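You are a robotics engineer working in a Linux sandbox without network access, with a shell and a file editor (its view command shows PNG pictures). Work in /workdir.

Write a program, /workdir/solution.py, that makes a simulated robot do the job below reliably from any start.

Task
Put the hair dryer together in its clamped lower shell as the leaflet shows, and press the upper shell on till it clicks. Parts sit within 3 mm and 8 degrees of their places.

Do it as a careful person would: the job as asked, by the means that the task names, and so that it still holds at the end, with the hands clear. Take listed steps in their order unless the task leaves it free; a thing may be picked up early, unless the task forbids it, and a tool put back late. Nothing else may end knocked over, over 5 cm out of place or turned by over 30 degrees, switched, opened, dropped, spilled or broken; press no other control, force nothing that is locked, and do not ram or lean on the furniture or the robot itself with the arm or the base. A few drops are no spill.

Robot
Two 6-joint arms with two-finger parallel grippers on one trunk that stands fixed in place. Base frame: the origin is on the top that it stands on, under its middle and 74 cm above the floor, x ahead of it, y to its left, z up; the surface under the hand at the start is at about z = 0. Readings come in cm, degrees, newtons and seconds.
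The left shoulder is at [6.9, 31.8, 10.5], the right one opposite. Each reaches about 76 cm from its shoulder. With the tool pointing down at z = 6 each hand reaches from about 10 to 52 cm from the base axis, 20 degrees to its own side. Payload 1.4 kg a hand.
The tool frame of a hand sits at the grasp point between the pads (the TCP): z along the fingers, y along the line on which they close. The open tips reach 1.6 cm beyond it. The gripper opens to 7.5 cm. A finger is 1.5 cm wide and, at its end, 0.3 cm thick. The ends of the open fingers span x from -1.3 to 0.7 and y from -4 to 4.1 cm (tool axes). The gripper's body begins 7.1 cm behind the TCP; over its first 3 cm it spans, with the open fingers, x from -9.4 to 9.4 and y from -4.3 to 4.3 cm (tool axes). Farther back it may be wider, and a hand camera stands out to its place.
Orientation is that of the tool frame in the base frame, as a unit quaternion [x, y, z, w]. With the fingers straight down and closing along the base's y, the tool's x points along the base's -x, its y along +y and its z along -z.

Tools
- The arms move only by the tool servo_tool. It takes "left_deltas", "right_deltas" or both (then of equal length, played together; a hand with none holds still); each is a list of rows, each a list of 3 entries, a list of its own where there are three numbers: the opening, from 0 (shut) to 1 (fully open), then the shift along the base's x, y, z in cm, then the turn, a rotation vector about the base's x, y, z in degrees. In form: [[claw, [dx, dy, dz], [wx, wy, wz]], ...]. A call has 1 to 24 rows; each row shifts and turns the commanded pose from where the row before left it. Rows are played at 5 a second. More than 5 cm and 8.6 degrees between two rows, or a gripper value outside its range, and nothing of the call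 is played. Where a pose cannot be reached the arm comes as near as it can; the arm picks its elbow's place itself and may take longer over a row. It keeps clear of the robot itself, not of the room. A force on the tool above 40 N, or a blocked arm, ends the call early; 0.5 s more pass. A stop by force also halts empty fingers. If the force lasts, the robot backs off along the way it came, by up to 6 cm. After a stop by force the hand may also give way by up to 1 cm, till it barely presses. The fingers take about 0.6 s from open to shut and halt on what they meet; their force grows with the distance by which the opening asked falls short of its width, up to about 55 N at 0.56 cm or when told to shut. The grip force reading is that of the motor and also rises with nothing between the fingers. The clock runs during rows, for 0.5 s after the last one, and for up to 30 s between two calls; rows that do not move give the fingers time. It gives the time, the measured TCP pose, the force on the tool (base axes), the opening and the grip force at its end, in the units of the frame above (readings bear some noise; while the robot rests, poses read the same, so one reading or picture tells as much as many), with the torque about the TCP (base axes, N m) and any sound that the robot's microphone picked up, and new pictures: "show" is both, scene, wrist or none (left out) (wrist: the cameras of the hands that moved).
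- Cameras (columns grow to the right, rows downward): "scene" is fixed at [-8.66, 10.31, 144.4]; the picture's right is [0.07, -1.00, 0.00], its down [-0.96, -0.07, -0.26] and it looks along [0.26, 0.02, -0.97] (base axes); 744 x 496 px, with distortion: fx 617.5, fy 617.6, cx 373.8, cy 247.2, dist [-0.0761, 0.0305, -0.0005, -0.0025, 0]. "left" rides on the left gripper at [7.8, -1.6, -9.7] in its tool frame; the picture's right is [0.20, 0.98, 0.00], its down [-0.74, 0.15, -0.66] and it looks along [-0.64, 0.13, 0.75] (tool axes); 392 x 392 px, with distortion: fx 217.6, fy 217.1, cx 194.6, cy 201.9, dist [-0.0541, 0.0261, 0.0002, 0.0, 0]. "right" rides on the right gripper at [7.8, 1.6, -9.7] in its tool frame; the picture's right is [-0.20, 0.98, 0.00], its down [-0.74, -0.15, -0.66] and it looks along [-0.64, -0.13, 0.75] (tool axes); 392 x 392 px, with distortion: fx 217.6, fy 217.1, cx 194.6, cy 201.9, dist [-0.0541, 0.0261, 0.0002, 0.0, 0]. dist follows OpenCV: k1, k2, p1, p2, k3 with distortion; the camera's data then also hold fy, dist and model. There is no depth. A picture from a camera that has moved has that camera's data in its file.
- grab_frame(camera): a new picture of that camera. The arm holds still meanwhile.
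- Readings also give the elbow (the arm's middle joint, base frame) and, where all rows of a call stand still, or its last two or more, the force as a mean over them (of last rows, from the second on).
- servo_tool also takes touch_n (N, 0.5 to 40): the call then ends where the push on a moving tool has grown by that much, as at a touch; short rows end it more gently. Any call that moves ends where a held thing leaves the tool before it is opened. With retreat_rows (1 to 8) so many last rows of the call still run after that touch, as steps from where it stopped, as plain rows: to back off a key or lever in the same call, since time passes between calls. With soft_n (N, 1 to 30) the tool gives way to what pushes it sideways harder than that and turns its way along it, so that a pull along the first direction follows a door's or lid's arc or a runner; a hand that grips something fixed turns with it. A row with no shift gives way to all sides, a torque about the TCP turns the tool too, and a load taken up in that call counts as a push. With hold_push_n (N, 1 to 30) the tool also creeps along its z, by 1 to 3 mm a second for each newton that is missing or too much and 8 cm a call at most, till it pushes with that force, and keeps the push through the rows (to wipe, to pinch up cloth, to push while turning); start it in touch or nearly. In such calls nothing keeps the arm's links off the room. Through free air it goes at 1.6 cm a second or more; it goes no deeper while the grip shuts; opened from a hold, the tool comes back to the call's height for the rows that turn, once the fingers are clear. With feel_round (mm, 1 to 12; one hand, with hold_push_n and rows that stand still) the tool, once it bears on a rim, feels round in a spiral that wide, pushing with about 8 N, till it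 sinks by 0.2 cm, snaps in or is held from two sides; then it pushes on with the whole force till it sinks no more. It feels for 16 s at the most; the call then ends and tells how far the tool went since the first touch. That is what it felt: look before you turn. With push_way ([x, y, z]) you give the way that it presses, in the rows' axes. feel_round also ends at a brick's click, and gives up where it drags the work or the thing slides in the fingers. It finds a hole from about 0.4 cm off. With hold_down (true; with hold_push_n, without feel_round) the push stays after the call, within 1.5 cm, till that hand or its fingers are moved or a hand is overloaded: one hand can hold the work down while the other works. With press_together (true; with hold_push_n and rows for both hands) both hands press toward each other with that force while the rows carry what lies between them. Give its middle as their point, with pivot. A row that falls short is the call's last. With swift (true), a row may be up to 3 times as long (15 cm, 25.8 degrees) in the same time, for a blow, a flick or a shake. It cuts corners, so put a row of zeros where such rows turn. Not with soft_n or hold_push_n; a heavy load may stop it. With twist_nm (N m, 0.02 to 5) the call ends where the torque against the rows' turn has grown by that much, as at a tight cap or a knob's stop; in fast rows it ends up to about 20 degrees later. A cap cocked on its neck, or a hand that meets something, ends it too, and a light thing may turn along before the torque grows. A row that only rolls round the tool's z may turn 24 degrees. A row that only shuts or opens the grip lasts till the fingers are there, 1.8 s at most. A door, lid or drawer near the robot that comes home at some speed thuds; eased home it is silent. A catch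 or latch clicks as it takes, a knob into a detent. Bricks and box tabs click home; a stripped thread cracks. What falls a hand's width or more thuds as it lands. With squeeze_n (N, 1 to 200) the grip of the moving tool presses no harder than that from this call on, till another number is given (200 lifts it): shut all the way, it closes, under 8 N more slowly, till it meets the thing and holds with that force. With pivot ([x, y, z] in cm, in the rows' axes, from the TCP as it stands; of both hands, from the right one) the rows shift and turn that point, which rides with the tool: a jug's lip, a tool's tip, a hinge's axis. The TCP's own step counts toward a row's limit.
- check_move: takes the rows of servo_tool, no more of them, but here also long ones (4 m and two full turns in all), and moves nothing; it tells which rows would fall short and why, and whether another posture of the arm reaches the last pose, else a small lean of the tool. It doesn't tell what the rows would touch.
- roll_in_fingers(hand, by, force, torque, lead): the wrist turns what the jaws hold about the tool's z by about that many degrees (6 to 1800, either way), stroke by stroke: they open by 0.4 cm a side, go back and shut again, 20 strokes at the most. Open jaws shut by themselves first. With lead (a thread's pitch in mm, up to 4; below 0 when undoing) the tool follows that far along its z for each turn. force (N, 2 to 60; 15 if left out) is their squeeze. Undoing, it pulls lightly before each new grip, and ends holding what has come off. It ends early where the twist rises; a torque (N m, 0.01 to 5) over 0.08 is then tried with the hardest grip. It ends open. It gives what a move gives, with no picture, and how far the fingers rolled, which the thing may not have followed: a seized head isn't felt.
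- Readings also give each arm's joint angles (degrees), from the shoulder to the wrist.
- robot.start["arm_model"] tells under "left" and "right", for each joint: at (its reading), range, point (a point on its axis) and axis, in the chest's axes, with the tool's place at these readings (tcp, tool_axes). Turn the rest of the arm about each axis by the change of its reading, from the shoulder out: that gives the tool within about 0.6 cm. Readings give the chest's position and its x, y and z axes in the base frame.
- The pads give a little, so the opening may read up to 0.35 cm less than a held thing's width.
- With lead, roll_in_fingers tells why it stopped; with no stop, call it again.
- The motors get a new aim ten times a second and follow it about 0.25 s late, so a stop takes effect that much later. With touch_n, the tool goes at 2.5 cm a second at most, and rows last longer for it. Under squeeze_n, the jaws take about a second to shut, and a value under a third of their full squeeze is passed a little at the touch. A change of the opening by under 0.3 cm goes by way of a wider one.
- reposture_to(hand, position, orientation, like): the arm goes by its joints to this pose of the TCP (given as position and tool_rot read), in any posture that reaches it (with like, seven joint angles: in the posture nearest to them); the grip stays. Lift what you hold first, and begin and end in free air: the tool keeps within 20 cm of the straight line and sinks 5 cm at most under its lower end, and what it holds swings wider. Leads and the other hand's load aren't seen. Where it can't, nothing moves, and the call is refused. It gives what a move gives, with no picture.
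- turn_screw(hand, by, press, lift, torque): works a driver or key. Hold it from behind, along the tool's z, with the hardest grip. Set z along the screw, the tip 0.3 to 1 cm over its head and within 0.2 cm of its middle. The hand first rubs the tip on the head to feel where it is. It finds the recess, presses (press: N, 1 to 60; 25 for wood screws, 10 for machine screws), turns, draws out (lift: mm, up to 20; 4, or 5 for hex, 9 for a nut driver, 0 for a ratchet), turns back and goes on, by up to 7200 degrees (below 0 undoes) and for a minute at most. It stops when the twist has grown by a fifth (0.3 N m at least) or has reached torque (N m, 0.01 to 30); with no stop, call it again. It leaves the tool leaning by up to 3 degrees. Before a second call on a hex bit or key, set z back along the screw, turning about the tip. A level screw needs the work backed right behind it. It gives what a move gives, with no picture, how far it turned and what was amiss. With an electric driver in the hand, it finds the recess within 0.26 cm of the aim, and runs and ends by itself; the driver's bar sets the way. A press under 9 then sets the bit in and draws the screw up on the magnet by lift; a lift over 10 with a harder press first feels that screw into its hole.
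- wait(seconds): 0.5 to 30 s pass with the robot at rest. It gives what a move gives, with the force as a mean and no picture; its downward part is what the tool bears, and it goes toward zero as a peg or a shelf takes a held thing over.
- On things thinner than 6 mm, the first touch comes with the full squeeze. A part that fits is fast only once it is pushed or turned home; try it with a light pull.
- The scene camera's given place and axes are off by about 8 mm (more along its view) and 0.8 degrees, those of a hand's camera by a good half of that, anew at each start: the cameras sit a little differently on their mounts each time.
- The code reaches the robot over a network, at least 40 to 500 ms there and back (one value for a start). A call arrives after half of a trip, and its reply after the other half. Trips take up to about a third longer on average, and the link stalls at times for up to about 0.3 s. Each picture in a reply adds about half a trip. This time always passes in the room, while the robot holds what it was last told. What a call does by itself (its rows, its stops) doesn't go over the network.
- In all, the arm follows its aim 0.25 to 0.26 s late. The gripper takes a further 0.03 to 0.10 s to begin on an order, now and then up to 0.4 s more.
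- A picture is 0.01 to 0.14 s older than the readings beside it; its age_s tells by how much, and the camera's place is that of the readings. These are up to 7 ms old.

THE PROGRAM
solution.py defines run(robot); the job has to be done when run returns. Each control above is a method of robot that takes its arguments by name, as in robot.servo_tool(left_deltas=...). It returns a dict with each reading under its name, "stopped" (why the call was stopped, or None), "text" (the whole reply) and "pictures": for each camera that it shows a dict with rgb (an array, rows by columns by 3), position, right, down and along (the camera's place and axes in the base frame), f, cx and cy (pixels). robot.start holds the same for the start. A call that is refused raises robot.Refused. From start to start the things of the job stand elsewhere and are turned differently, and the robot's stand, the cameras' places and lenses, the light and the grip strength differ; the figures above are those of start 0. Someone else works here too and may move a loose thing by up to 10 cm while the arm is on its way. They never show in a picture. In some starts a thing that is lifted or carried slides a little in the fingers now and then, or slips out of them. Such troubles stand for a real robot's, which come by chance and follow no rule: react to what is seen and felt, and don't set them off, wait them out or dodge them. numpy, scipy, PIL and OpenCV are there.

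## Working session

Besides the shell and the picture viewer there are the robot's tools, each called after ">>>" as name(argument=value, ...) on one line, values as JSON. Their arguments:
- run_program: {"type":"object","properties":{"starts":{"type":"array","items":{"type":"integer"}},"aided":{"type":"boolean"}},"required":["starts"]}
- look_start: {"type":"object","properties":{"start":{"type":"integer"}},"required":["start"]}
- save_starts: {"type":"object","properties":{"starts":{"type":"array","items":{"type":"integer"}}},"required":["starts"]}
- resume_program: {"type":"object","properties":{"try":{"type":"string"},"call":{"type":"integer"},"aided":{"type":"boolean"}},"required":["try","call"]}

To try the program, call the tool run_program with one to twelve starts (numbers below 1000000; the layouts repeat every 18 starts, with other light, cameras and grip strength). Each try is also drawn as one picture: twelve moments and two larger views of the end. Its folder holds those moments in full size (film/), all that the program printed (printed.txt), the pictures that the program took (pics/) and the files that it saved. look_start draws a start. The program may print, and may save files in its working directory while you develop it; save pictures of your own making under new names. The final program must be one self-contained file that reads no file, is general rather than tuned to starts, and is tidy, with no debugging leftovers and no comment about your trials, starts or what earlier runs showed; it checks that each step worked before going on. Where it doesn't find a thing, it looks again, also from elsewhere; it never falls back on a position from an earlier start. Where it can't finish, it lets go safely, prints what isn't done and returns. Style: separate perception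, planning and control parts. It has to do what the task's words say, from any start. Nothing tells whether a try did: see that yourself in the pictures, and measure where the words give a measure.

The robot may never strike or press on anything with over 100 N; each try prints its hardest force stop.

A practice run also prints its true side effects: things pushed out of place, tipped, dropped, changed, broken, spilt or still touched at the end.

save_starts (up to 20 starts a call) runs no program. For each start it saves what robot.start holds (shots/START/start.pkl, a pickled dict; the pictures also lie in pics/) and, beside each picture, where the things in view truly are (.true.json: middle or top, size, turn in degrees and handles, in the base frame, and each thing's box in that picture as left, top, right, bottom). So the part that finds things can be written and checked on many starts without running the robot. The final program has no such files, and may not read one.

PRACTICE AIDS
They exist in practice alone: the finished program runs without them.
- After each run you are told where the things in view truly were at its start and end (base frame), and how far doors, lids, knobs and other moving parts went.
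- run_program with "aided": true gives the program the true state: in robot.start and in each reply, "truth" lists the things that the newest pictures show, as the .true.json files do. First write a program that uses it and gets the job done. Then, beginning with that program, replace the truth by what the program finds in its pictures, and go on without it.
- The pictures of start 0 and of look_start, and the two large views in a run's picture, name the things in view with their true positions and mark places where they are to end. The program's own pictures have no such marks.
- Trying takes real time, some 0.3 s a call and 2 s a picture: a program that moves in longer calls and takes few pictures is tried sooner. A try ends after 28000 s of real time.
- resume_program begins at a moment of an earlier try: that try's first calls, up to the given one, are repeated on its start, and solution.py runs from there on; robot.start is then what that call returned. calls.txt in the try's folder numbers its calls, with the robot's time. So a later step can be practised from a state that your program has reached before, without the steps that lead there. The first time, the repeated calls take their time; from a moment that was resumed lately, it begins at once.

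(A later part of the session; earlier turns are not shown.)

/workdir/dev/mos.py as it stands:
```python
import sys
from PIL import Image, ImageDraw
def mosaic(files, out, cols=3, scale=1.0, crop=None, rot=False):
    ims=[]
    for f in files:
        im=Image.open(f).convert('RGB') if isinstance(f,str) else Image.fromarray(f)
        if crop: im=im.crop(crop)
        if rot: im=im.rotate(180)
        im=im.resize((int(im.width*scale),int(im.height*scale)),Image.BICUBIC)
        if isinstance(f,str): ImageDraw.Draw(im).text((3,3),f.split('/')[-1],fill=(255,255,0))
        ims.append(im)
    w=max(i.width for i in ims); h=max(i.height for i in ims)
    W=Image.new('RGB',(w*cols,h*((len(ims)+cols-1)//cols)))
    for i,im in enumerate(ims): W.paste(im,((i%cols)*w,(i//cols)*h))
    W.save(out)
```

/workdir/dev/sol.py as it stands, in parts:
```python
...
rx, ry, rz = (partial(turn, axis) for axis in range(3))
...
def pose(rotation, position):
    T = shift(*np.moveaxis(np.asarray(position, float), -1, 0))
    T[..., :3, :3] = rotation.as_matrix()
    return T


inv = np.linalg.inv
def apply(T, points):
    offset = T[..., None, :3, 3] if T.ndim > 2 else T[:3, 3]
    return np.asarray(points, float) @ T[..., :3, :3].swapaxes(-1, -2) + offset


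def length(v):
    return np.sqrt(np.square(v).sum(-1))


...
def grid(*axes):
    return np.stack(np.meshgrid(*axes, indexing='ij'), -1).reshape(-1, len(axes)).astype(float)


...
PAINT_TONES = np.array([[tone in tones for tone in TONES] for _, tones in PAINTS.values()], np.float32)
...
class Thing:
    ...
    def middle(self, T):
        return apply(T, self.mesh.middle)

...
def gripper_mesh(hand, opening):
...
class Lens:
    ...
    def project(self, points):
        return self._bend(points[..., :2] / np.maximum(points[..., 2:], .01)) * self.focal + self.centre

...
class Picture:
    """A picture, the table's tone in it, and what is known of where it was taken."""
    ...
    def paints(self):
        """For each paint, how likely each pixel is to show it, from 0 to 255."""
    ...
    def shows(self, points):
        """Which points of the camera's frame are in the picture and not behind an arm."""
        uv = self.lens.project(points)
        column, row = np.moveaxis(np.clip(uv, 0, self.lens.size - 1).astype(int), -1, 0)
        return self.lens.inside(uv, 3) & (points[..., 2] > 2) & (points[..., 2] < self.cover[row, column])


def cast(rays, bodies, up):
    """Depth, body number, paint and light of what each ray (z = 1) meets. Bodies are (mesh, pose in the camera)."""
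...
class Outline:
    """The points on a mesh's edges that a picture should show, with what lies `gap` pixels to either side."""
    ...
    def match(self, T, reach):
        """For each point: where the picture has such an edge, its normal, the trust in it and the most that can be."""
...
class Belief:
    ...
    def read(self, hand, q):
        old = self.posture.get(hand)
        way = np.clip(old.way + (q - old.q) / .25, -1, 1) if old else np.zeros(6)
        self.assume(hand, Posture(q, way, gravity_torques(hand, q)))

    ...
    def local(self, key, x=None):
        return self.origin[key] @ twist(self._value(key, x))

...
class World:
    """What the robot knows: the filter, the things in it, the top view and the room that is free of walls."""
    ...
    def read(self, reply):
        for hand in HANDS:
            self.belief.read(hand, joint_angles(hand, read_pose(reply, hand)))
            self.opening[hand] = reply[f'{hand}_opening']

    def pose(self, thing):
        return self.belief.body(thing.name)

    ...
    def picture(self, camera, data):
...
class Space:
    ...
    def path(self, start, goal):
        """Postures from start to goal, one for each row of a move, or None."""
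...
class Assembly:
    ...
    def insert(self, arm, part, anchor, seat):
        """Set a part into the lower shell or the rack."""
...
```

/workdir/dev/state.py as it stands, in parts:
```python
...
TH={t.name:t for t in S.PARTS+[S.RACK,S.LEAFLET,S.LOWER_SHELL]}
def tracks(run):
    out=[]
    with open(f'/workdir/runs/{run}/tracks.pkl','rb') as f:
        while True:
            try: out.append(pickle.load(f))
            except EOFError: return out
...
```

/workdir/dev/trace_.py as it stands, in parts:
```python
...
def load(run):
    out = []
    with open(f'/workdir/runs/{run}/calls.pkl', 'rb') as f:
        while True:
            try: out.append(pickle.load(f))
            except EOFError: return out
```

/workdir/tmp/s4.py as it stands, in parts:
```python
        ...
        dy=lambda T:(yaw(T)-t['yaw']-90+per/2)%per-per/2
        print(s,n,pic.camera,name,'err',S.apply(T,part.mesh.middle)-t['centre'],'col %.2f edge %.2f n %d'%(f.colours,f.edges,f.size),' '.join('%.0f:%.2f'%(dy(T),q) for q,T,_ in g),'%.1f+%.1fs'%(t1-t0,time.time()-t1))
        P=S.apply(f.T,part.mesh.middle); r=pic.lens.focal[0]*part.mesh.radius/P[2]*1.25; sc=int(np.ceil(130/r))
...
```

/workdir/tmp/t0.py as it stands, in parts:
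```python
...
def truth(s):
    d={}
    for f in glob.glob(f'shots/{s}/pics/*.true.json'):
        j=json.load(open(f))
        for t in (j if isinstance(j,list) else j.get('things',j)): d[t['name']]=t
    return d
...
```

>>> run_program(starts=[44,46,47,49], aided=true)

```text
start 44: the program ran to its end; ended at 1678 s after 1292 calls; force stops 0; side effects: none; picture: runs/021_start44/film.png
truly, at the start (base frame, cm): nozzle grille middle [31.5, 39.0, 3.0], turned -90.0 degrees; lint filter middle [32.5, 44.0, 4.1], turned -90.0 degrees; intake grille middle [32.5, 49.0, 4.1], turned -90.0 degrees; heater coil middle [57.9, 52.5, 2.6], turned -144.0 degrees; fan motor middle [16.2, 24.5, 3.6], turned -25.0 degrees; cool-air button middle [18.6, 5.1, 1.6], turned -31.0 degrees; heat switch middle [49.1, 8.4, 1.6], turned -74.0 degrees; speed switch middle [35.7, 3.8, 1.6], turned 146.0 degrees; capacitor middle [27.7, -33.2, 1.1], turned 134.0 degrees; cord sleeve middle [23.8, -14.3, 1.2], turned 134.0 degrees; upper dryer shell middle [49.0, -21.7, 2.2], turned 15.0 degrees; clean sled middle [30.0, 91.0, 1.6], turned -90.0 degrees; taped drive lid middle [42.1, 87.0, 2.5], turned -90.0 degrees
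truly, at the end (base frame, cm): nozzle grille middle [40.5, 31.3, 5.1], turned 90.0 degrees; lint filter middle [32.5, 44.0, 4.1], turned 90.0 degrees; intake grille middle [32.5, 49.0, 4.1], turned -90.0 degrees; heater coil middle [40.5, 27.5, 5.2], turned -90.0 degrees; fan motor middle [40.5, 18.8, 5.1], turned 90.0 degrees; cool-air button middle [18.6, 5.1, 1.6], turned -31.0 degrees; heat switch middle [49.1, 8.4, 1.6], turned -74.0 degrees; speed switch middle [35.7, 3.8, 1.6], turned 146.0 degrees; capacitor middle [27.7, -33.2, 1.1], turned 134.0 degrees; cord sleeve middle [23.8, -14.3, 1.2], turned 134.0 degrees; upper dryer shell middle [49.0, -21.7, 2.2], turned 15.0 degrees; leaflet middle [61.7, 20.2, 13.3], turned -90.0 degrees
heater coil: the heater coil is not where it was
   [196] heard: thud
nozzle grille: let go
nozzle grille: the fingers did not close on the nozzle grille
nozzle grille: the fingers did not close on the nozzle grille
lint filter: let go
lint filter: the lint filter is not where it was
lint filter: the lint filter did not go in
lint filter: the lint filter did not go in
lint filter: the lint filter did not go in
GAVE UP the lint filter could not be fitted
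fitted ['heater', 'fan mo', 'nozzle']
calls 1292 cpu 227 s robot time 1677.7 MB 277

start 46: the program ran to its end; ended at 963 s after 623 calls; force stops 0; side effects: none; picture: runs/021_start46/film.png
truly, at the start (base frame, cm): nozzle grille middle [26.5, 44.0, 3.0], turned -90.0 degrees; lint filter middle [27.5, 49.0, 4.1], turned -90.0 degrees; intake grille middle [27.5, 54.0, 4.1], turned -90.0 degrees; heater coil middle [12.1, 46.7, 2.6], turned -170.0 degrees; fan motor middle [30.1, 64.2, 3.6], turned -117.0 degrees; cool-air button middle [20.2, 15.9, 1.6], turned 132.0 degrees; heat switch middle [24.3, 4.3, 1.6], turned 63.0 degrees; speed switch middle [40.7, 8.8, 1.6], turned 62.0 degrees; capacitor middle [31.9, -23.8, 1.4], turned -20.0 degrees; cord sleeve middle [16.8, -20.2, 1.2], turned 153.0 degrees; upper dryer shell middle [54.6, -13.0, 2.1], turned 99.0 degrees; leaflet middle [57.5, 23.4, 13.3], turned -91.0 degrees
truly, at the end (base frame, cm): nozzle grille middle [35.5, 36.3, 5.1], turned -90.0 degrees; lint filter middle [27.0, 39.8, 0.7], turned 90.0 degrees; intake grille middle [35.5, 20.0, 5.1], turned -90.0 degrees; heater coil middle [35.5, 32.5, 5.1], turned 90.0 degrees; fan motor middle [35.5, 25.1, 5.2], turned -90.0 degrees; cool-air button middle [20.2, 15.9, 1.6], turned 132.0 degrees; heat switch middle [24.3, 4.3, 1.6], turned 63.0 degrees; speed switch middle [40.7, 8.8, 1.6], turned 62.0 degrees; capacitor middle [31.9, -23.8, 1.4], turned -20.0 degrees; cord sleeve middle [16.8, -20.2, 1.2], turned 153.0 degrees; upper dryer shell middle [54.6, -13.0, 2.1], turned 99.0 degrees; leaflet middle [57.5, 23.4, 13.3], turned -91.0 degrees
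nozzle grille: let go
nozzle grille: the nozzle grille is not where it was
nozzle grille: the nozzle grille did not go in
lint filter: let go
lint filter: the fingers did not close on the lint filter
lint filter: the fingers did not close on the lint filter
lint filter: the fingers did not close on the lint filter
GAVE UP the lint filter could not be fitted
intake grille: let go
intake grille: the fingers did not close on the intake grille
fitted ['heater', 'fan mo', 'nozzle', 'intake']
calls 623 cpu 203 s robot time 962.5 MB 276

start 47: the program ran to its end; ended at 1193 s after 749 calls; force stops 0; side effects: dry intake is still touched; picture: runs/021_start47/film.png
truly, at the start (base frame, cm): nozzle grille middle [26.5, 44.0, 3.0], turned -90.0 degrees; lint filter middle [27.5, 49.0, 4.1], turned -90.0 degrees; intake grille middle [27.5, 54.0, 4.1], turned -90.0 degrees; heater coil middle [21.1, 62.9, 2.6], turned -4.0 degrees; fan motor middle [31.7, 67.5, 3.6], turned -96.0 degrees; cool-air button middle [33.2, 4.7, 1.6], turned 65.0 degrees; heat switch middle [37.1, 4.7, 1.6], turned 8.0 degrees; speed switch middle [44.7, 28.4, 1.6], turned -129.0 degrees; capacitor middle [31.9, -16.8, 1.4], turned -101.0 degrees; cord sleeve middle [31.6, 10.4, 1.2], turned -153.0 degrees; upper dryer shell middle [51.3, -12.5, 2.1], turned -74.0 degrees; clean sled middle [25.0, 96.0, 1.6], turned -90.0 degrees; taped drive lid middle [37.1, 92.0, 2.5], turned -90.0 degrees
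truly, at the end (base frame, cm): nozzle grille middle [35.5, 36.3, 5.1], turned -90.0 degrees; lint filter middle [43.7, 32.9, 0.5], turned 0.0 degrees; intake grille middle [37.9, 29.0, 35.2], turned -92.0 degrees; heater coil middle [35.5, 32.5, 5.2], turned -90.0 degrees; fan motor middle [35.5, 25.0, 5.1], turned -90.0 degrees; cool-air button middle [33.2, 4.7, 1.6], turned 65.0 degrees; heat switch middle [37.1, 4.7, 1.6], turned 8.0 degrees; speed switch middle [44.9, 28.2, 1.6], turned -136.0 degrees; capacitor middle [31.9, -16.8, 1.4], turned -101.0 degrees; cord sleeve middle [31.6, 10.4, 1.2], turned -153.0 degrees; upper dryer shell middle [51.3, -12.5, 2.1], turned -74.0 degrees; leaflet middle [57.4, 22.0, 13.3], turned -90.0 degrees
nozzle grille: let go
lint filter: let go
lint filter: no grip takes the lint filter to its place
lint filter: no grip takes the lint filter to its place
lint filter: no grip takes the lint filter to its place
GAVE UP the lint filter could not be fitted
intake grille: let go
intake grille: the intake grille did not go in
intake grille: the intake grille did not go in
intake grille: the intake grille did not go in
GAVE UP the intake grille could not be fitted
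fitted ['heater', 'fan mo', 'nozzle']
calls 749 cpu 105 s robot time 1192.3 MB 212

start 49: the program ran to its end; ended at 570 s after 319 calls; force stops 0; side effects: none; picture: runs/021_start49/film.png
truly, at the start (base frame, cm): nozzle grille middle [26.5, 29.0, 3.0], turned -90.0 degrees; lint filter middle [27.5, 34.0, 4.1], turned -90.0 degrees; intake grille middle [27.5, 39.0, 4.1], turned -90.0 degrees; fan motor middle [17.0, 44.0, 3.6], turned -65.0 degrees; cool-air button middle [16.7, -22.4, 1.6], turned 71.0 degrees; heat switch middle [15.5, -1.3, 1.6], turned 173.0 degrees; speed switch middle [16.0, -27.3, 1.6], turned -41.0 degrees; capacitor middle [41.3, -37.6, 1.4], turned 94.0 degrees; cord sleeve middle [15.7, -35.0, 1.2], turned -141.0 degrees; upper dryer shell middle [35.1, -25.5, 2.2], turned -90.0 degrees; leaflet middle [55.9, 19.4, 13.3], turned -94.0 degrees
truly, at the end (base frame, cm): nozzle grille middle [35.5, 21.3, 5.1], turned -90.0 degrees; lint filter middle [35.5, 6.4, 5.1], turned 90.0 degrees; intake grille middle [35.5, 5.2, 5.1], turned 90.0 degrees; heater coil middle [35.5, 17.5, 5.2], turned -90.0 degrees; fan motor middle [35.5, 10.2, 5.1], turned -90.0 degrees; cool-air button middle [16.7, -22.4, 1.6], turned 71.0 degrees; speed switch middle [16.0, -27.3, 1.6], turned -41.0 degrees; capacitor middle [41.3, -37.6, 1.4], turned 94.0 degrees; cord sleeve middle [15.7, -35.0, 1.2], turned -141.0 degrees; upper dryer shell middle [35.1, -25.5, 2.2], turned -90.0 degrees; leaflet middle [55.9, 19.4, 13.3], turned -94.0 degrees
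nozzle grille: let go
   [171] heard: thud
lint filter: let go
   [229] heard: thud
intake grille: let go
fitted ['heater', 'fan mo', 'nozzle', 'lint f', 'intake']
calls 319 cpu 89 s robot time 569.6 MB 215
```

```bash
cd /workdir; grep -n "fan motor" runs/021_start44/log.txt | cut -c1-210 | head -50
```

```text
16:[18] recognise fan motor [18, 16, 13, 10, 7, 5, 3] q0.77 at [37.92 83.63  3.99] y-90 err [21.72 59.13  0.39] y25 (t0) 9s
108:[103] FIND fan motor t None
109:[105] recognise fan motor [105] q0.71 at [39.88 83.63  2.75] y20 err [23.68 59.13 -0.85] y-45 (t0) 17s
110:[108]   track 105 fan motor FAIL at [43.88 83.    3.68] y-49 err [27.68 58.5   0.08] y66 (t0)
111:[108] recognise fan motor [105, 108] q0.61 at [43.88 83.    3.68] y-49 err [27.68 58.5   0.08] y66 (t0) 22s
112:[110] recognise fan motor [105, 108, 110] q0.00  24s
113:[113] recognise fan motor [113] q0.69 at [37.88 83.58  3.98] y-91 err [21.68 59.08  0.38] y24 (t0) 6s
114:[116] recognise fan motor [116] q0.66 at [42.2  82.61  3.99] y-49 err [26.   58.11  0.39] y66 (t0) 19s
115:[118] recognise fan motor [116, 118] q0.00  20s
124:[136] recognise fan motor [121, 123, 126, 129, 132, 134, 136] q0.00  9s
127:[138] recognise fan motor [138] q1.11 at [18.4  24.01  3.61] y-114 err [ 2.2  -0.49  0.01] y1 (t0) 1s
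130:[140]   track 138 fan motor q1.08 c0.93 e0.59 n43 d[-0.01  0.04 -0.    0.86 -0.38  0.01] at [17.13 24.5   3.63] y65 err [0.93 0.   0.03] y0 (t0)
131:[140] recognise fan motor [138, 140] q1.00 at [17.13 24.5   3.63] y65 err [0.93 0.   0.03] y0 (t0) 1s
132:[140]   track 138 fan motor q1.08 c0.93 e0.58 n43 d[-0.02  0.03  0.03 -0.18 -0.13  0.18] at [18.24 24.02  3.66] y-114 err [ 2.04 -0.48  0.06] y1 (t0)
133:[140]   track 140 fan motor q0.93 c0.61 e0.66 n176 d[ 0.03 -0.07  0.02 -0.36 -0.16 -0.2 ] at [18.26 23.98  3.67] y-115 err [ 2.06 -0.52  0.07] y0 (t0)
134:[140] ROUTE fan motor left lean10 w4.0 to [42. 20.] 0.6 (0s)
135:[140] PICK left fan motor   t None
138:[143]   track 143 fan motor q0.88 c0.65 e0.55 n110 d[ 0.05  0.04  0.01 -0.35  0.3   0.2 ] at [18.26 24.02  3.66] y-114 err [ 2.06 -0.48  0.06] y1 (t0)
144:[148]   track 148 fan motor q0.82 c0.61 e0.50 n119 d[-0.01  0.03  0.04  0.07  0.06  0.18] at [18.25 24.04  3.69] y-114 err [ 2.05 -0.46  0.09] y1 (t0)
149:[153]   track 153 fan motor q0.76 c0.55 e0.48 n109 d[-0.01 -0.04  0.1  -0.44  0.37  0.15] at [18.13 24.15  6.89] y-114 err [ 2.13 -0.45  0.19] y1 (t1) loc [-0.06  0.01 -0.16  0.14 -0.78 -0.16]
150:[153] ROUTE fan motor left lean9 w4.0 to [42. 20.] 0.2 (0s)
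151:[153] INSERT left fan motor lower shell  t None
154:[156]   track 156 fan motor q1.15 c0.81 e0.74 n114 d[-0.04 -0.   -0.01 -0.17  0.29  0.07] at [41.38 20.1   8.27] y0 err [1.08 1.8  0.07] y0 (t2) loc [-0.04  0.02 -0.15  0.29 -0.49 -0.26]
162:[162]   track 162 fan motor q1.17 c0.82 e0.76 n112 d[-0.01 -0.    0.01 -0.04 -0.2   0.02] at [41.46 20.51  7.04] y1 err [1.06 1.71 0.04] y1 (t3) loc [-0.02  0.02 -0.16  0.33 -0.7  -0.29]
183:[183]   track 183 fan motor q1.14 c0.90 e0.67 n95 d[ 0.03  0.    0.08 -0.09 -0.15 -0.04] at [41.51 20.44  5.25] y1 err [1.01 1.74 0.15] y1 (t2)
184:[183] IN PLACE? fan motor True [-0.03  0.04  0.15] [0.12 0.01] truth {'name': 'fan motor', 'centre': [40.5, 18.7, 5.1], 'size': [5.4, 7.2, 7.2], 'yaw': 90.0, 'tilt': 2, 'foot_top_z': [1.4, 8.9]}
```

```bash
cd /workdir; rm -f tmp/a.png; python dev/tv.py 021_start44 136 163 fan z; cat dev/replay.py | head -40
```

```text
import sys,re; sys.path.insert(0,'/workdir/dev')
import sol as S, numpy as np, trace_
from mos import mosaic
from show import *
np.set_printoptions(precision=2, suppress=True, linewidth=190)
NAMES={'upper shell':'upper dryer shell'}
PART={p.name:p for p in S.PARTS}
def yaw(T): return np.degrees(np.arctan2(T[1,0]-T[0,1],T[0,0]+T[1,1]))
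def replay(run):
    """world, survey pictures, close views {call: (part name, picture)}, truth"""
    C=trace_.load(run); w=S.World(C[0][2]); truth={}
    tags={int(m[1]):m[2] for m in re.finditer(r'VIEW (\d+) \w+ (.*?) \d\.\d',open(f'/workdir/runs/{run}/printed.txt').read())}
    views={}
    for n,(name,kw,r) in enumerate(C):
        for t in r.get('truth',[]): truth[t['name']]=t
        if 'left_position' in r: w.read(r)
        for cam,p in r.get('pictures',{}).items():
            pic=w.picture(cam,p); pic.n=n
            if n in tags: views[n]=(tags[n],pic); continue
            if cam!='scene': pic.ok=w.calibrate(pic)
            if cam=='scene' or n: w.survey.append(pic)
    return w,views,truth
```

View /workdir/tmp/a.png

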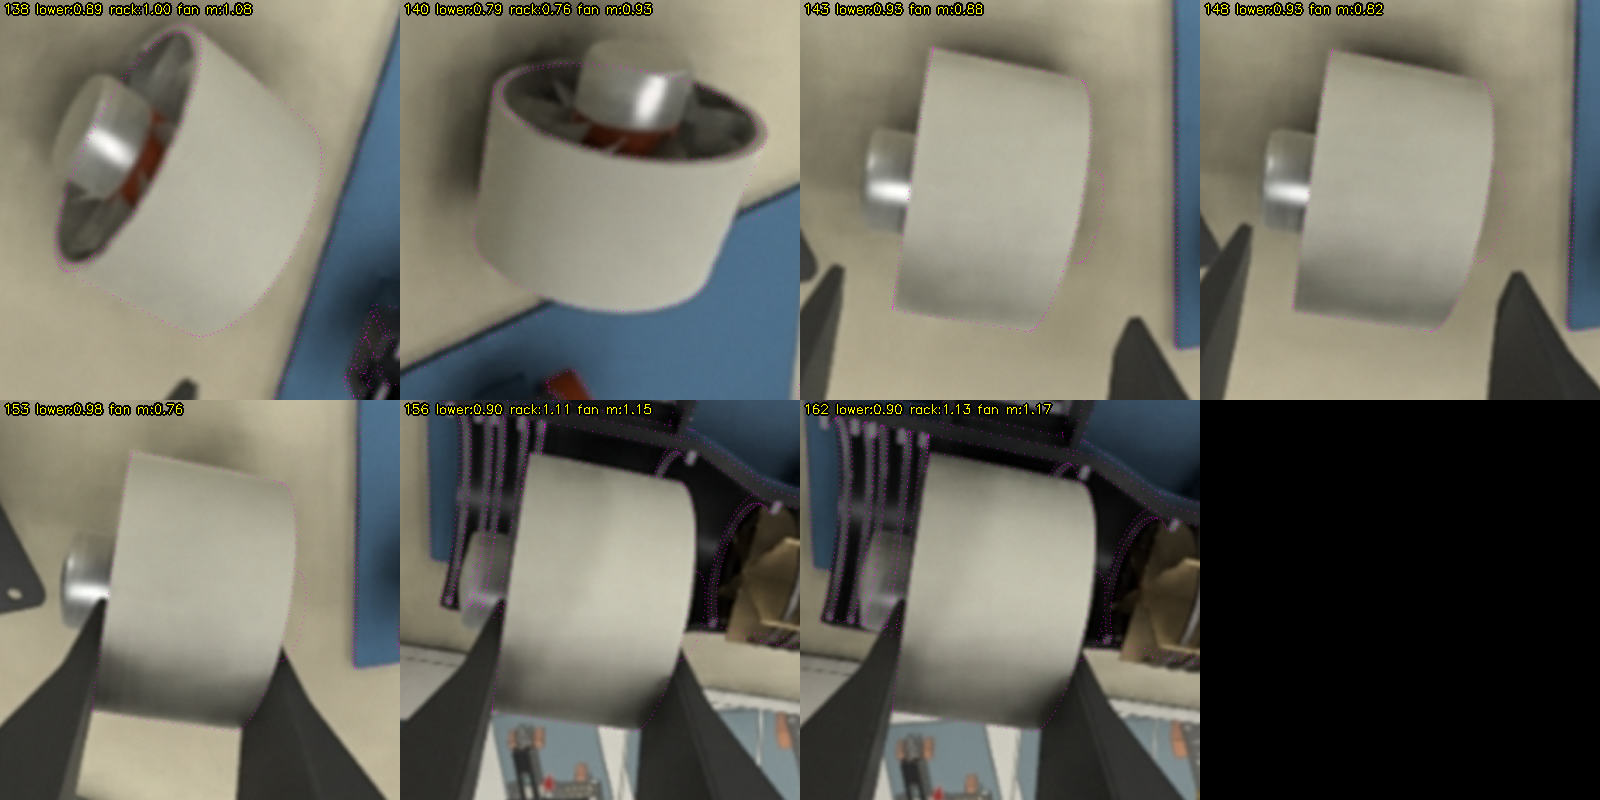

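```bash
cd /workdir; sed -n '1,/^def fit_colours/p' src/30_vision.py
```

```text
# ======================================================================================================================
# Perception: pictures, and fitting a shape to a picture
# ======================================================================================================================

GLARE = 250     # from here on a colour is cut off


class Lens:
    def __init__(self, data):
        self.focal = np.array([data['f'], data.get('fy', data['f'])])
        self.centre = np.array([data['cx'], data['cy']])
        self.distortion = np.array(data.get('dist', np.zeros(5)), float)
        self.size = np.array(data['rgb'].shape[1::-1])

    def _bend(self, x):
        k1, k2, p1, p2, k3 = self.distortion
        r2 = np.minimum((x * x).sum(-1, keepdims=True), 2.5)
        xy = 2 * x[..., :1] * x[..., 1:]
        return x * (1 + r2 * (k1 + r2 * (k2 + r2 * k3))) + xy * [p1, p2] + (r2 + 2 * x * x) * [p2, p1]

    def project(self, points):
        return self._bend(points[..., :2] / np.maximum(points[..., 2:], .01)) * self.focal + self.centre

    def rays(self, uv):
        goal = x = (uv - self.centre) / self.focal
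        for _ in range(5):
            x = x + goal - self._bend(x)
        return np.concatenate([x, np.ones_like(x[..., :1])], -1)

    def inside(self, uv, border=2):
        return ((uv >= border) & (uv <= self.size - 1 - border)).all(-1)

    def slopes(self, T, points):
        """Change of the points' pixels (n, 2, 6) with a twist of their frame T."""
        P = apply(T, points)
        g = np.eye(2) * (self.focal / P[:, 2:])[:, None]
        g = np.concatenate([g, -g @ P[:, :2, None] / P[:, 2:, None]], -1) @ T[:3, :3]
        return np.concatenate([g, np.cross(points[:, None], g)], -1)


def sample(image, uv):
    uv = uv.astype(np.float32)
    return cv2.remap(image, uv[..., 0], uv[..., 1], cv2.INTER_LINEAR, borderMode=cv2.BORDER_REPLICATE)


def tone_of(rgb):
    log = np.log(rgb + 12)
    return np.stack([log.mean(-1), log[..., 0] - log[..., 1], log[..., 1] - log[..., 2]], -1)


def colour_of(tone):
    log = tone[..., 1:2] * [1, 0, 0] - tone[..., 2:] * [0, 0, 1]
    return np.exp(log - log.mean(-1, keepdims=True) + tone[..., :1]) - 12


def table_tone(rgb, earlier):
    """The table's tone in a picture, given those in the camera's earlier ones. The blue plates tell where to look for
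    it, and what it is where it is glaring."""
    colours = cv2.blur(rgb.astype(np.float32), (3, 3))[::3, ::3].reshape(-1, 3)
    glaring = colours.max(1) > GLARE
    tones = tone_of(colours[~glaring])
    tone = usual = np.median(earlier, 0) if earlier else tone_of(PAINT_RGB[PAINT['table']])
    blue = tones[(length(tones[:, 1:] - tone[1:] + .33) < .16) & (tones[:, 0] > 4.3)]
    if len(blue) > 200:
        tone = np.r_[np.percentile(blue[:, 0], 60) + .5, np.median(blue[:, 1:], 0) + .335]
    for _ in range(3):
        alike = tones[(length(tones[:, 1:] - tone[1:]) < .035) & (tones[:, 0] > 4.6)]
        if len(alike) > 500:
            tone = np.r_[tone[0] if glaring.sum() > len(alike) / 2 else np.percentile(alike[:, 0], 60), np.median(alike[:, 1:], 0)]
    return usual if len(earlier) > 3 and length((tone - usual)[1:]) > .03 else tone


class Picture:
    """A picture, the table's tone in it, and what is known of where it was taken."""

    def __init__(self, camera, data, table):
        self.camera, self.lens, self.raw, self.table = camera, Lens(data), data['rgb'], table
        self.pose = self.posture = self.gripper = None
        self.cover = np.full(self.raw.shape[:2], np.inf, np.float32)

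    @cached_property
    def palette(self):
        """The colour of each paint in full light."""
        return colour_of(tone_of(PAINT_RGB) - tone_of(PAINT_RGB[PAINT['table']]) + self.table)

    @cached_property
    def paints(self):
        """For each paint, how likely each pixel is to show it, from 0 to 255."""
        tones, odds = tone_of(cv2.GaussianBlur(self.raw.astype(np.float32), (0, 0), .6)), []
        for mean, spread in np.array(list(TONES.values())):
            lit = mean + self.table + np.outer([-.8, 0, .8], [spread[0], 0, 0])
            spread = (spread * [.75, 1, 1]).astype(np.float32)
            odds.append(sum((1 + np.square((tones - tone) / spread).sum(-1) / 8) ** -5.5 / (3 * spread.prod())
                            for tone in tone_of(np.minimum(colour_of(lit), 255)).astype(np.float32)))
        return np.tensordot(255 * PAINT_TONES, odds / (np.sum(odds, 0) + .5), 1).astype(np.uint8)

    def cover_with_balls(self, centres, radii):
        """Note how near the robot is in each pixel."""
        P = apply(inv(self.pose), centres)
        for k in np.argsort(-P[:, 2]):
            if P[k, 2] > 1.5 * radii[k] and length(P[k, :2]) < 2 * P[k, 2]:
                radius = 1.1 * self.lens.focal[0] * radii[k] * length(P[k]) / P[k, 2] ** 2 + 2
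                cv2.circle(self.cover, self.lens.project(P[k]).astype(int), int(radius), float(P[k, 2]), -1)

    def silhouette(self, solids, margin):
        """Mask of solids that are given in the camera's frame."""
        mask = np.zeros(self.cover.shape, np.uint8)
        for vertices, faces, _ in solids:
            uv = np.clip(self.lens.project(vertices), -3000, 3000).round().astype(np.int32)
            for face in faces[(vertices[faces, 2] > .5).all(1)]:
                cv2.fillConvexPoly(mask, uv[face], 1)
        return cv2.dilate(mask, np.ones((2 * margin + 1,) * 2, np.uint8)) > 0

    def shows(self, points):
        """Which points of the camera's frame are in the picture and not behind an arm."""
        uv = self.lens.project(points)
        column, row = np.moveaxis(np.clip(uv, 0, self.lens.size - 1).astype(int), -1, 0)
        return self.lens.inside(uv, 3) & (points[..., 2] > 2) & (points[..., 2] < self.cover[row, column])


def cast(rays, bodies, up):
    """Depth, body number, paint and light of what each ray (z = 1) meets. Bodies are (mesh, pose in the camera)."""
    triangles, marks = [], []
    for k, (mesh, T) in enumerate(bodies):
        corners, normals = apply(T, mesh.vertices)[mesh.faces], mesh.normals @ T[:3, :3].T
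        front = ((normals * corners[:, 0]).sum(1) < -1e-4) & (corners[..., 2].max(1) > .5)
        triangles.append(corners[front])
        marks.append(np.c_[np.full(front.sum(), k), mesh.paints[front], .6 + .4 * np.clip(normals[front] @ up, -.4, 1)])
    triangles, marks = np.concatenate(triangles), np.concatenate(marks)
    flat = triangles[..., :2] / np.maximum(triangles[..., 2:], 1e-3)
    low, high = flat.min(1), flat.max(1)
    inverse = inv(triangles.swapaxes(1, 2)).astype(np.float32)

    depth, met = np.full(len(rays), np.inf), np.tile([-1., PAINT['table'], 1.], (len(rays), 1))
    tile = np.floor(rays[:, :2] / .16) @ [1, 1000]
    for group in (np.flatnonzero(tile == k) for k in np.unique(tile)):
        near = np.flatnonzero(((low <= rays[group, :2].max(0)) & (high >= rays[group, :2].min(0))).all(1))
        if len(near):
            weights = inverse[near] @ rays[group].T.astype(np.float32)
            nearness = np.where(weights.min(1) >= -1e-6, weights.sum(1), 0)
            hit = nearness.max(0) > 0
            depth[group[hit]], met[group[hit]] = 1 / nearness.max(0)[hit], marks[near[nearness.argmax(0)[hit]]]
    return depth, met[:, 0].astype(int), met[:, 1].astype(int), met[:, 2]


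def thinned(items, limit):
    return items[np.linspace(0, len(items) - 1, min(limit, len(items))).astype(int)]


class Outline:
    """The points on a mesh's edges that a picture should show, with what lies `gap` pixels to either side."""

    def __init__(self, picture, mesh, T, others, gap, limit):
        self.picture = picture
        front = ((mesh.points - inv(T)[:3, 3])[:, None] * mesh.normals[mesh.sides]).sum(-1) < 0
        edge = (front[:, 0] != front[:, 1]) | mesh.sharp & front[:, 0]
        chosen = thinned(np.flatnonzero(edge & picture.shows(apply(T, mesh.points))), limit)
        self.points, self.runs = mesh.points[chosen], mesh.runs[chosen]
        P, (uv, normal, span) = apply(T, self.points), self.place(T)
        rays = np.concatenate([P / P[:, 2:], *(picture.lens.rays(uv + side * gap * normal) for side in (1, -1))])
        met = cast(rays, [(mesh, T), *others], picture.pose[2, :3])
        depth, owner, paint, light = (values.reshape(3, -1) for values in met)
        seen = ~((owner > 0) & (depth < P[:, 2] - .15)).any(0) & (depth[0] > P[:, 2] - .06) & (span > .4)
        self.points, self.runs, self.weight = self.points[seen], self.runs[seen], np.minimum(span[seen] / 3, 1.5)
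        self.own, self.paint, self.light = owner[1:, seen] == 0, paint[1:, seen], light[1:, seen]

    def place(self, T):
        """Pixel, normal and length in pixels of each piece of edge."""
        uv = self.picture.lens.project(apply(T, self.points))
        run = (self.picture.lens.project(apply(T, self.points + .05 * self.runs)) - uv) / .05
        return uv, unit(run[:, ::-1] * [1, -1]), length(run)

    def match(self, T, reach):
        """For each point: where the picture has such an edge, its normal, the trust in it and the most that can be."""
        uv, normal, _ = self.place(T)
        offsets = np.arange(-reach - 1, reach + 1.01, .5)
        across = uv[:, None] + offsets[:, None] * normal[:, None]
        rgb, gain = self.picture.raw.astype(np.float32), np.exp(5.25 - min(self.picture.table[0], 5.4))
        profile = sum(sample(rgb, across + k * normal[:, None, ::-1] * [1, -1]) for k in (-.8, .8)) / 2
        painted = np.minimum(self.picture.palette[self.paint] * self.light[..., None], 255)
        sides = np.where(self.own[..., None], painted, [profile[:, -1], profile[:, 0]])
        step, slope = gain * (sides[0] - sides[1]), gain * (profile[:, 2:] - profile[:, :-2])
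        alike = (unit(slope - .5 * slope.mean(-1, keepdims=True)) * unit(step - .5 * step.mean(-1, keepdims=True))[:, None]).sum(-1)
        strength = length(slope)
        before, peak, after = strength[:, :-2], strength[:, 1:-1], strength[:, 2:]
        clear = np.clip(peak / (.25 * length(step)[:, None] + 1e-6), 0, 1.5) * np.clip(alike[:, 1:-1] / .4 - .4, 0, 1)
        merit = (peak >= before) * (peak > after) * (peak > 3) * clear * np.exp(-.5 * (offsets[2:-2] / reach) ** 2)
        best = np.arange(len(uv)), merit.argmax(1)
        bulge = np.minimum(before[best] - 2 * peak[best] + after[best], -1e-6)
        found = offsets[2:-2][best[1]] + np.clip(.25 * (before[best] - after[best]) / bulge, -.5, .5)
        due = self.weight * (length(step) > 14) * self.own.any(0)
        trust = due * (merit[best] > .15) * np.minimum(peak[best] / 14, 1) * np.minimum(2 * clear[best], 1)
        return uv + found[:, None] * normal, normal, trust, due


class Stencil:
    """Probes that a mesh's paints should fill, on its faces and inside its outline, and should not fill outside it."""

    def __init__(self, picture, mesh, T, others):
        self.picture, self.T = picture, T
        middle = apply(T, mesh.middle)
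        radius = picture.lens.focal[0] * mesh.radius / max(middle[2], mesh.radius)
        self.gap = np.clip(radius / 10, 1.2, 3.5)
        outline = Outline(picture, mesh, T, others, self.gap, 500)
        uv, normal, _ = outline.place(T)
        differ = (PAINT_TONES[outline.paint[0]] * PAINT_TONES[outline.paint[1]]).sum(1) == 0
        side, k = np.nonzero(outline.own & (differ | ~outline.own[::-1]))
        self.size = outline.weight[k].sum()
        if len(k) < 10:
            self.size = 0
            return
        side, k = thinned(side, 120), thinned(k, 120)
        inward, weight = self.gap * normal[k] * (1 - 2 * side[:, None]), .6 * outline.weight[k] / outline.weight[k].sum()

        mesh_uv = grid(*(np.linspace(low, high, 15)[1:-1] for low, high in zip(uv.min(0), uv.max(0))))
        rays = picture.lens.rays(mesh_uv)
        depth, owner, paint, _ = cast(rays, [(mesh, T), *others], picture.pose[2, :3])
        on = np.flatnonzero(owner == 0)
        on = on[picture.shows(rays[on] * depth[on, None])]
        self.points = np.concatenate([outline.points[k]] * 2 + [apply(inv(T), rays[on] * depth[on, None])])
        self.uv = np.concatenate([uv[k] + inward, uv[k] - inward, mesh_uv[on]])
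        self.paint = np.concatenate([outline.paint[side, k]] * 2 + [paint[on]])
        self.weight = np.r_[weight, -weight * differ[k], np.full(len(on), .4 / max(len(on), 1))]

    def scores(self, uv):
        column, row = (np.clip(uv[..., k] + .5, 0, self.picture.lens.size[k] - 1).astype(int) for k in (0, 1))
        return self.picture.paints[self.paint, row, column] @ (self.weight / 255).astype(np.float32)

    def search(self, spread, rng):
        """Score and pose of the best place within a covariance, and how many pixels away that is."""
        slopes = self.picture.lens.slopes(self.T, self.points).astype(np.float32)
        values, vectors = np.linalg.eigh(spread)
        root = vectors * np.sqrt(np.maximum(values, 0))
        pixels = (slopes @ root).reshape(-1, 6).astype(np.float32)
        values, vectors = np.linalg.eigh(pixels.T @ pixels / len(self.uv))
        count = int(np.clip(8 * np.sqrt(1 + values / self.gap ** 2).prod(), 100, 5000))
        tries = np.vstack([np.zeros(6), 1.2 * rng.normal(size=(count, 6))])
        for width in (1., .7, .45, .25, None):
            moves = (tries.astype(np.float32) @ pixels.T).reshape(len(tries), -1, 2)
            scores = self.scores(self.uv.astype(np.float32) + moves)
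            order = np.argsort(.004 * np.square(tries).sum(1) - scores)
            if width:
                noise = rng.normal(size=(240, 6)) / np.sqrt(2 + 3 * values / (width * self.gap) ** 2) @ vectors.T
                tries = np.vstack([tries[order[:8]], np.tile(tries[order[:8]], (30, 1)) + noise])
        best = order[0]
        return scores[best], self.T @ twist(root @ tries[best]), length(moves[best]).mean()


@dataclass
class Fit:
    T: np.ndarray            # the mesh's pose in the camera
    information: np.ndarray  # what the picture alone says about a twist of that pose ...
    pull: np.ndarray         # ... and where it would take it
    colours: float           # how well the colours agree, up to 1
    edges: float             # share of the expected edges that are there
    size: float              # how much outline is in view
    quality: float = 0.      # both agreements against those of a good picture


def fit_edges(picture, mesh, others, T, prior, spread, reaches=(3, 2, 1.5, 1.5)):
    """Draw a pose T onto the picture's edges, against a prior pose with that covariance."""
    for k, reach in enumerate(reaches):
        if k % 2 == 0:
            outline = Outline(picture, mesh, T, others, 1.1, 2500)
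            if len(outline.points) < 10:
                return None
        goal, normal, trust, due = outline.match(T, reach)
        scale = max(.5, reach / 3.3)
        for _ in range(3):
            miss = ((goal - picture.lens.project(apply(T, outline.points))) * normal).sum(1)
            weight = trust / (scale ** 2 + miss ** 2) * min(1, 2 / np.sqrt(trust.sum() + 1e-9))
            J = (picture.lens.slopes(T, outline.points) * normal[..., None]).sum(1)
            information, pull = J.T @ (J * weight[:, None]), J.T @ (weight * miss)
            change = np.linalg.solve(spread @ information + np.eye(6), spread @ pull + untwist(inv(T) @ prior))
            T, miss, pull = T @ twist(change), miss - J @ change, pull - information @ change
    stencil = Stencil(picture, mesh, T, others)
    edges = np.minimum(1.5 * trust, due)[abs(miss) < .8].sum() / (due.sum() + 1e-9)
    return Fit(T, information, pull, stencil.scores(stencil.uv) if stencil.size else 0., edges, due.sum())


def fit_colours(picture, mesh, others, T, spread, rng):
```

```bash
cd /workdir; cat > tmp/d1.py <<'EOF'
import sys,pickle,glob,os; sys.path.insert(0,'/workdir/dev')
from state import *
from scipy.spatial import cKDTree
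out=[]
for run in sorted(os.path.basename(os.path.dirname(f)) for f in glob.glob('runs/0[12]*/tracks.pkl') if os.path.exists(f.replace('tracks','calls'))):
    C=trace_.load(run); w=S.World(C[0][2]); truth={}; tr={}
    for n,cam,name,T0,T1,q in tracks(run):
        if q: tr.setdefault((n,cam),{}).setdefault(name,T1)
    for n,(name,kw,r) in enumerate(C):
        for t in r.get('truth',[]): truth[t['name']]=t
        if 'left_position' in r: w.read(r)
        for cam,p in r.get('pictures',{}).items():
            d=tr.get((n,cam),{})
            if n<22 or any(k in d for k in ('fan motor','cord sleeve')): pic=w.picture(cam,p)
            for k in ('fan motor','cord sleeve'):
                if k in d and k in truth:
                    T=d[k]; B=pic.pose@T; t=truth[k]
                    if S.length(TH[k].middle(B)-t['centre'])>6: continue
                    ax=B[:3,1] if k=='fan motor' else B[:3,0]; a=np.degrees(np.arctan2(ax[1],ax[0]))-(90 if k=='fan motor' else 0)
                    c=np.cos(np.radians(a-t['yaw']-90))
                    if abs(c)<.8 or abs(ax[2])>.5: continue
                    others=[(m.name,d[m.name]) for m in (S.LOWER_SHELL,S.RACK) if m.name in d]
                    out.append(dict(run=run,n=n,cam=cam,name=k,T=T if c>0 else T@S.rz(180),wrong=c<0,others=others,data=p,table=pic.table,pose=pic.pose,opening=w.opening.get(cam),mount=cam!='scene' and w.belief.local((cam,'mount'))))
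pickle.dump(out,open('tmp/dir.pkl','wb')); print(len(out),sum(o['wrong'] for o in out))
EOF
python tmp/d1.py
cat > tmp/d2.py <<'EOF'
import sys,pickle; sys.path.insert(0,'/workdir/dev')
from state import *
from sol import *
from scipy.spatial import cKDTree
D=pickle.load(open('tmp/dir.pkl','rb'))
def colour(picture,part,T,others):
    step = part.mesh.radius / 25
    points = T[:3, 3] + np.insert(grid(*[np.arange(-32, 33) * step] * 2), 2, 0, 1)
    points = points[picture.shows(points)]
    column, row = (picture.lens.project(points) + .5).astype(int).T
    own, opposite = (cast(points / points[:, 2:], [(part.mesh, T @ rz(yaw)), *others], picture.pose[2, :3])[2] for yaw in (0, 180))
    telling = (PAINT_TONES[own] * PAINT_TONES[opposite]).sum(1) == 0
    return (picture.paints[own, row, column] / 255 - picture.paints[opposite, row, column] / 255)[telling].sum() * step ** 2
def edges(picture,part,T,others):
    res=[]
    for yaw in (0,180):
        o=Outline(picture,part.mesh,T@rz(yaw),others,1.1,2500)
        tell=cKDTree(apply(rz(180),part.mesh.points)).query(o.points)[0]>.25
        if not tell.any(): res+=[0,0]; continue
        goal,normal,trust,due=o.match(T@rz(yaw),1.5)
        L=length(o.runs)*(due>0)*tell
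        res+=[L.sum(),(L*np.minimum(1.5*trust/(due+1e-9),1)).sum()]
    return res
for o in D:
    pic=Picture(o['cam'],o['data'],o['table']); pic.pose=o['pose']; part=TH[o['name']]
    others=[(TH[k].mesh,T) for k,T in o['others']]+([(gripper_mesh(o['cam'],o['opening']),inv(o['mount']))] if o['cam']!='scene' else [])
    e=edges(pic,part,o['T'],others)
    print(o['name'][:3],o['run'],o['n'],'W'*int(o['wrong']),'o%.1f'%(o['opening'] or 0),'col %.2f'%colour(pic,part,o['T'],others),'edge %.2f'%(e[1]-.4*e[0]-e[3]+.4*e[2]),np.round(e,1))
EOF
python tmp/d2.py | sort -s -k1,1 > tmp/d2.txt; grep ^fan tmp/d2.txt | awk '{print}' | head -130
```

```text
108 8
fan 013_start14 3  o0.0 col 2.84 edge -0.91 [ 1.4  1.4 13.1  7. ]
fan 014_start30 21  o7.5 col 2.00 edge 1.53 [0.  0.  6.  0.8]
fan 014_start30 66  o7.5 col 4.16 edge 3.43 [ 0.   0.  15.3  2.7]
fan 014_start30 68  o7.5 col 4.39 edge 4.64 [6.2 5.2 5.1 0.1]
fan 014_start30 75  o6.2 col 3.74 edge 2.93 [5.1 4.1 5.7 1.4]
fan 014_start30 79  o6.2 col 3.29 edge 4.70 [4.8 4.4 6.1 0.2]
fan 014_start30 86  o4.0 col 2.57 edge 3.96 [3.3 3.3 5.6 0.3]
fan 014_start30 88  o4.0 col 0.44 edge 1.17 [3.  3.  5.4 2.8]
fan 014_start30 94  o4.0 col 0.00 edge 0.63 [3.  3.  5.9 3.5]
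fan 014_start30 119  o4.5 col 0.00 edge 2.95 [4.7 4.7 5.2 1.9]
fan 014_start32 73  o7.5 col 4.32 edge 3.39 [ 0.   0.  14.6  2.4]
fan 014_start32 75  o7.5 col 1.86 edge 5.99 [10.5  8.6  4.8  0.4]
fan 014_start32 78  o6.2 col 3.96 edge 5.03 [4.3 4.3 6.1 0. ]
fan 014_start32 91  o4.0 col 0.25 edge 3.97 [4.2 4.1 4.6 0.2]
fan 014_start32 97  o4.0 col 0.20 edge 3.30 [4.2 4.1 4.9 1. ]
fan 014_start32 125  o4.5 col 0.00 edge 2.42 [4.3 4.1 5.2 2. ]
fan 014_start35 128  o7.5 col 3.50 edge 6.62 [9.7 8.8 4.7 0.1]
fan 014_start35 130  o7.5 col 3.13 edge 0.41 [ 0.   0.  14.5  5.4]
fan 014_start35 133  o6.2 col 2.65 edge 4.53 [4.8 4.1 5.7 0. ]
fan 014_start35 137  o6.2 col 2.16 edge 4.37 [4.8 3.8 6.1 0. ]
fan 014_start35 141  o4.0 col 1.82 edge 3.19 [3.6 3.  5.4 0.6]
fan 014_start35 143  o4.0 col 0.45 edge 1.01 [3.6 3.4 5.2 3. ]
fan 014_start35 149  o4.0 col 0.15 edge 3.62 [3.6 3.6 5.  0.5]
fan 014_start35 165  o4.5 col 0.00 edge 1.45 [4.9 4.9 6.2 4. ]
fan 016_start26 96  o7.5 col 3.49 edge 2.91 [5.3 4.6 5.3 1.7]
fan 016_start26 100  o7.5 col 2.66 edge 3.82 [ 4.7  4.5 10.3  2.9]
fan 016_start26 105  o6.2 col 4.13 edge 3.14 [4.8 3.7 6.1 1.1]
fan 016_start26 109  o6.2 col 3.98 edge 4.17 [4.7 4.  5.7 0.3]
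fan 016_start26 114  o3.9 col 3.51 edge 2.97 [3.9 3.7 5.7 1.5]
fan 016_start26 116  o3.9 col 0.37 edge 2.27 [3.9 3.9 5.5 2.3]
fan 016_start26 121  o3.9 col 0.03 edge 1.37 [3.7 3.7 5.5 3.1]
fan 016_start26 168  o4.5 col 0.00 edge 3.40 [4.3 4.3 5.7 1.5]
fan 016_start27 17  o5.0 col 3.43 edge 2.04 [ 0.  0. 15.  4.]
fan 016_start27 65 W o7.5 col -0.83 edge -0.09 [15.4  6.1  0.   0. ]
fan 016_start27 67  o7.5 col 3.28 edge 0.66 [ 0.   0.  14.2  5. ]
fan 016_start27 73  o6.2 col 3.84 edge 3.18 [4.8 3.5 5.9 0.8]
fan 016_start27 77  o6.2 col 3.88 edge 2.98 [4.5 3.4 5.9 0.9]
fan 016_start27 85  o4.0 col 3.45 edge 4.52 [4.5 4.1 5.6 0.1]
fan 016_start27 89  o4.0 col 0.00 edge 2.10 [3.5 3.5 4.8 1.9]
fan 016_start27 99  o4.0 col 0.00 edge 1.96 [4.1 4.1 5.6 2.8]
fan 016_start27 127  o4.5 col 0.00 edge 0.73 [4.3 4.3 6.3 4.4]
fan 017_start14 3  o0.0 col 2.82 edge -1.00 [ 1.4  1.4 13.3  7.2]
fan 017_start14 62  o7.5 col 4.35 edge -0.42 [ 0.   0.  14.6  6.3]
fan 017_start14 64  o7.5 col 3.78 edge -2.02 [ 0.   0.  14.7  7.9]
fan 017_start14 72  o6.2 col 3.89 edge 4.70 [4.8 4.7 6.1 0.5]
fan 017_start14 75  o6.2 col 3.48 edge 5.04 [4.5 4.5 6.1 0. ]
fan 017_start14 86  o4.0 col 0.23 edge 2.20 [4.1 3.5 5.3 1.8]
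fan 017_start14 92  o4.0 col 0.04 edge 0.93 [4.1 3.5 5.7 3.3]
fan 017_start14 107  o4.5 col 0.00 edge 2.46 [4.8 4.5 5.6 2.4]
fan 017_start32 69  o7.5 col 3.46 edge -0.07 [ 0.   0.  13.7  5.6]
fan 017_start32 71  o7.5 col 4.47 edge 4.69 [5.5 5.2 5.3 0.4]
fan 017_start32 77  o6.2 col 3.85 edge 5.00 [4.3 4.3 6.1 0. ]
fan 017_start32 90  o4.0 col 0.39 edge 1.17 [3.9 3.5 4.9 2.7]
fan 017_start32 96  o4.0 col 0.11 edge 0.58 [3.9 3.5 4.9 3.3]
fan 017_start32 121  o4.5 col 0.00 edge 1.87 [4.3 4.2 5.6 2.9]
fan 017_start33 105  o7.5 col 5.14 edge 5.23 [5.1 5.1 6.2 0.3]
fan 017_start33 107  o7.5 col 4.12 edge 1.61 [ 0.  0. 14.  4.]
fan 017_start33 111  o6.2 col 3.85 edge 4.04 [5.2 4.6 6.1 0.9]
fan 017_start33 114  o6.2 col 3.70 edge 3.73 [4.8 4.5 6.1 1.3]
fan 017_start33 119  o4.0 col 3.36 edge 3.63 [3.  3.  5.5 0.4]
fan 017_start33 122  o4.0 col 0.70 edge 2.97 [3.  3.  5.3 1. ]
fan 017_start33 127  o4.0 col 0.00 edge -0.26 [3.  3.  4.8 4. ]
fan 017_start33 168  o4.5 col 0.00 edge 1.86 [4.7 4.7 5.4 3.1]
fan 021_start44 138 W o7.5 col -1.46 edge -1.72 [14.4  4.   0.   0. ]
fan 021_start44 140  o7.5 col -1.28 edge 2.39 [15.3  8.5  0.   0. ]
fan 021_start44 143 W o6.3 col 2.46 edge 1.74 [6.1 3.1 4.8 0.9]
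fan 021_start44 148 W o6.3 col 2.18 edge 2.72 [5.5 3.3 4.7 0.3]
fan 021_start44 153 W o4.0 col 1.66 edge 3.35 [4.9 3.9 4.1 0.2]
fan 021_start44 156 W o4.0 col 0.31 edge 3.65 [4.9 4.9 4.1 0.9]
fan 021_start44 162 W o4.0 col -0.03 edge 3.55 [4.1 4.1 4.1 0.5]
fan 021_start44 183 W o4.5 col 0.00 edge 5.27 [6.1 6.1 4.8 0.3]
fan 021_start46 102  o7.5 col 4.54 edge 0.48 [ 0.   0.  15.4  5.7]
fan 021_start46 104  o7.5 col 1.42 edge 3.14 [10.3  6.1  4.3  0.6]
fan 021_start46 109  o6.2 col 3.32 edge 4.88 [5.1 5.1 5.7 0.5]
fan 021_start46 113  o6.2 col 3.14 edge 4.51 [4.3 4.3 5.9 0.4]
fan 021_start46 120  o4.0 col 2.59 edge 4.01 [3.7 3.4 5.4 0.1]
fan 021_start46 123  o4.0 col 0.41 edge 1.13 [3.7 3.4 5.3 2.9]
fan 021_start46 128  o4.0 col 0.08 edge 1.66 [3.7 3.4 4.9 2.2]
fan 021_start46 145  o4.5 col 0.00 edge 1.55 [4.8 4.8 5.8 3.6]
fan 021_start47 3  o0.0 col 2.68 edge -1.54 [ 0.   0.  14.5  7.3]
fan 021_start47 22  o7.5 col 3.26 edge -0.25 [ 0.   0.  15.3  6.4]
fan 021_start47 61  o7.5 col 4.13 edge 1.04 [ 0.   0.  14.4  4.7]
fan 021_start47 63  o7.5 col 2.34 edge 4.90 [6.2 5.3 5.1 0. ]
fan 021_start47 67  o6.2 col 3.76 edge 5.23 [5.1 5.1 5.7 0.1]
fan 021_start47 69  o6.2 col 3.48 edge 4.77 [4.5 4.5 6.1 0.4]
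fan 021_start47 75  o4.0 col 3.12 edge 4.01 [4.1 3.4 5.6 0. ]
fan 021_start47 78  o4.0 col 0.55 edge 3.39 [4.1 3.2 5.2 0.3]
fan 021_start47 83  o4.0 col 0.15 edge 0.15 [3.9 3.2 5.  3.5]
fan 021_start47 122  o4.5 col 0.00 edge 2.56 [4.7 4.7 5.7 2.5]
fan 021_start49 65  o7.5 col 3.63 edge 0.42 [ 0.   0.  14.9  5.5]
fan 021_start49 67  o7.5 col 0.59 edge 2.39 [13.3  7.5  3.9  1.4]
fan 021_start49 70  o6.2 col 3.41 edge 4.16 [4.8 4.5 6.1 0.9]
fan 021_start49 73  o6.2 col 3.39 edge 4.32 [4.7 4.4 5.7 0.6]
fan 021_start49 78  o4.0 col 2.61 edge 4.19 [3.7 3.7 5.3 0.2]
fan 021_start49 81  o4.0 col 0.33 edge 0.24 [3.5 3.5 5.3 4. ]
fan 021_start49 87  o4.0 col 0.05 edge 2.84 [3.7 3.5 5.1 1.2]
fan 021_start49 103  o4.5 col 0.00 edge 1.21 [4.5 4.5 6.1 4. ]
```

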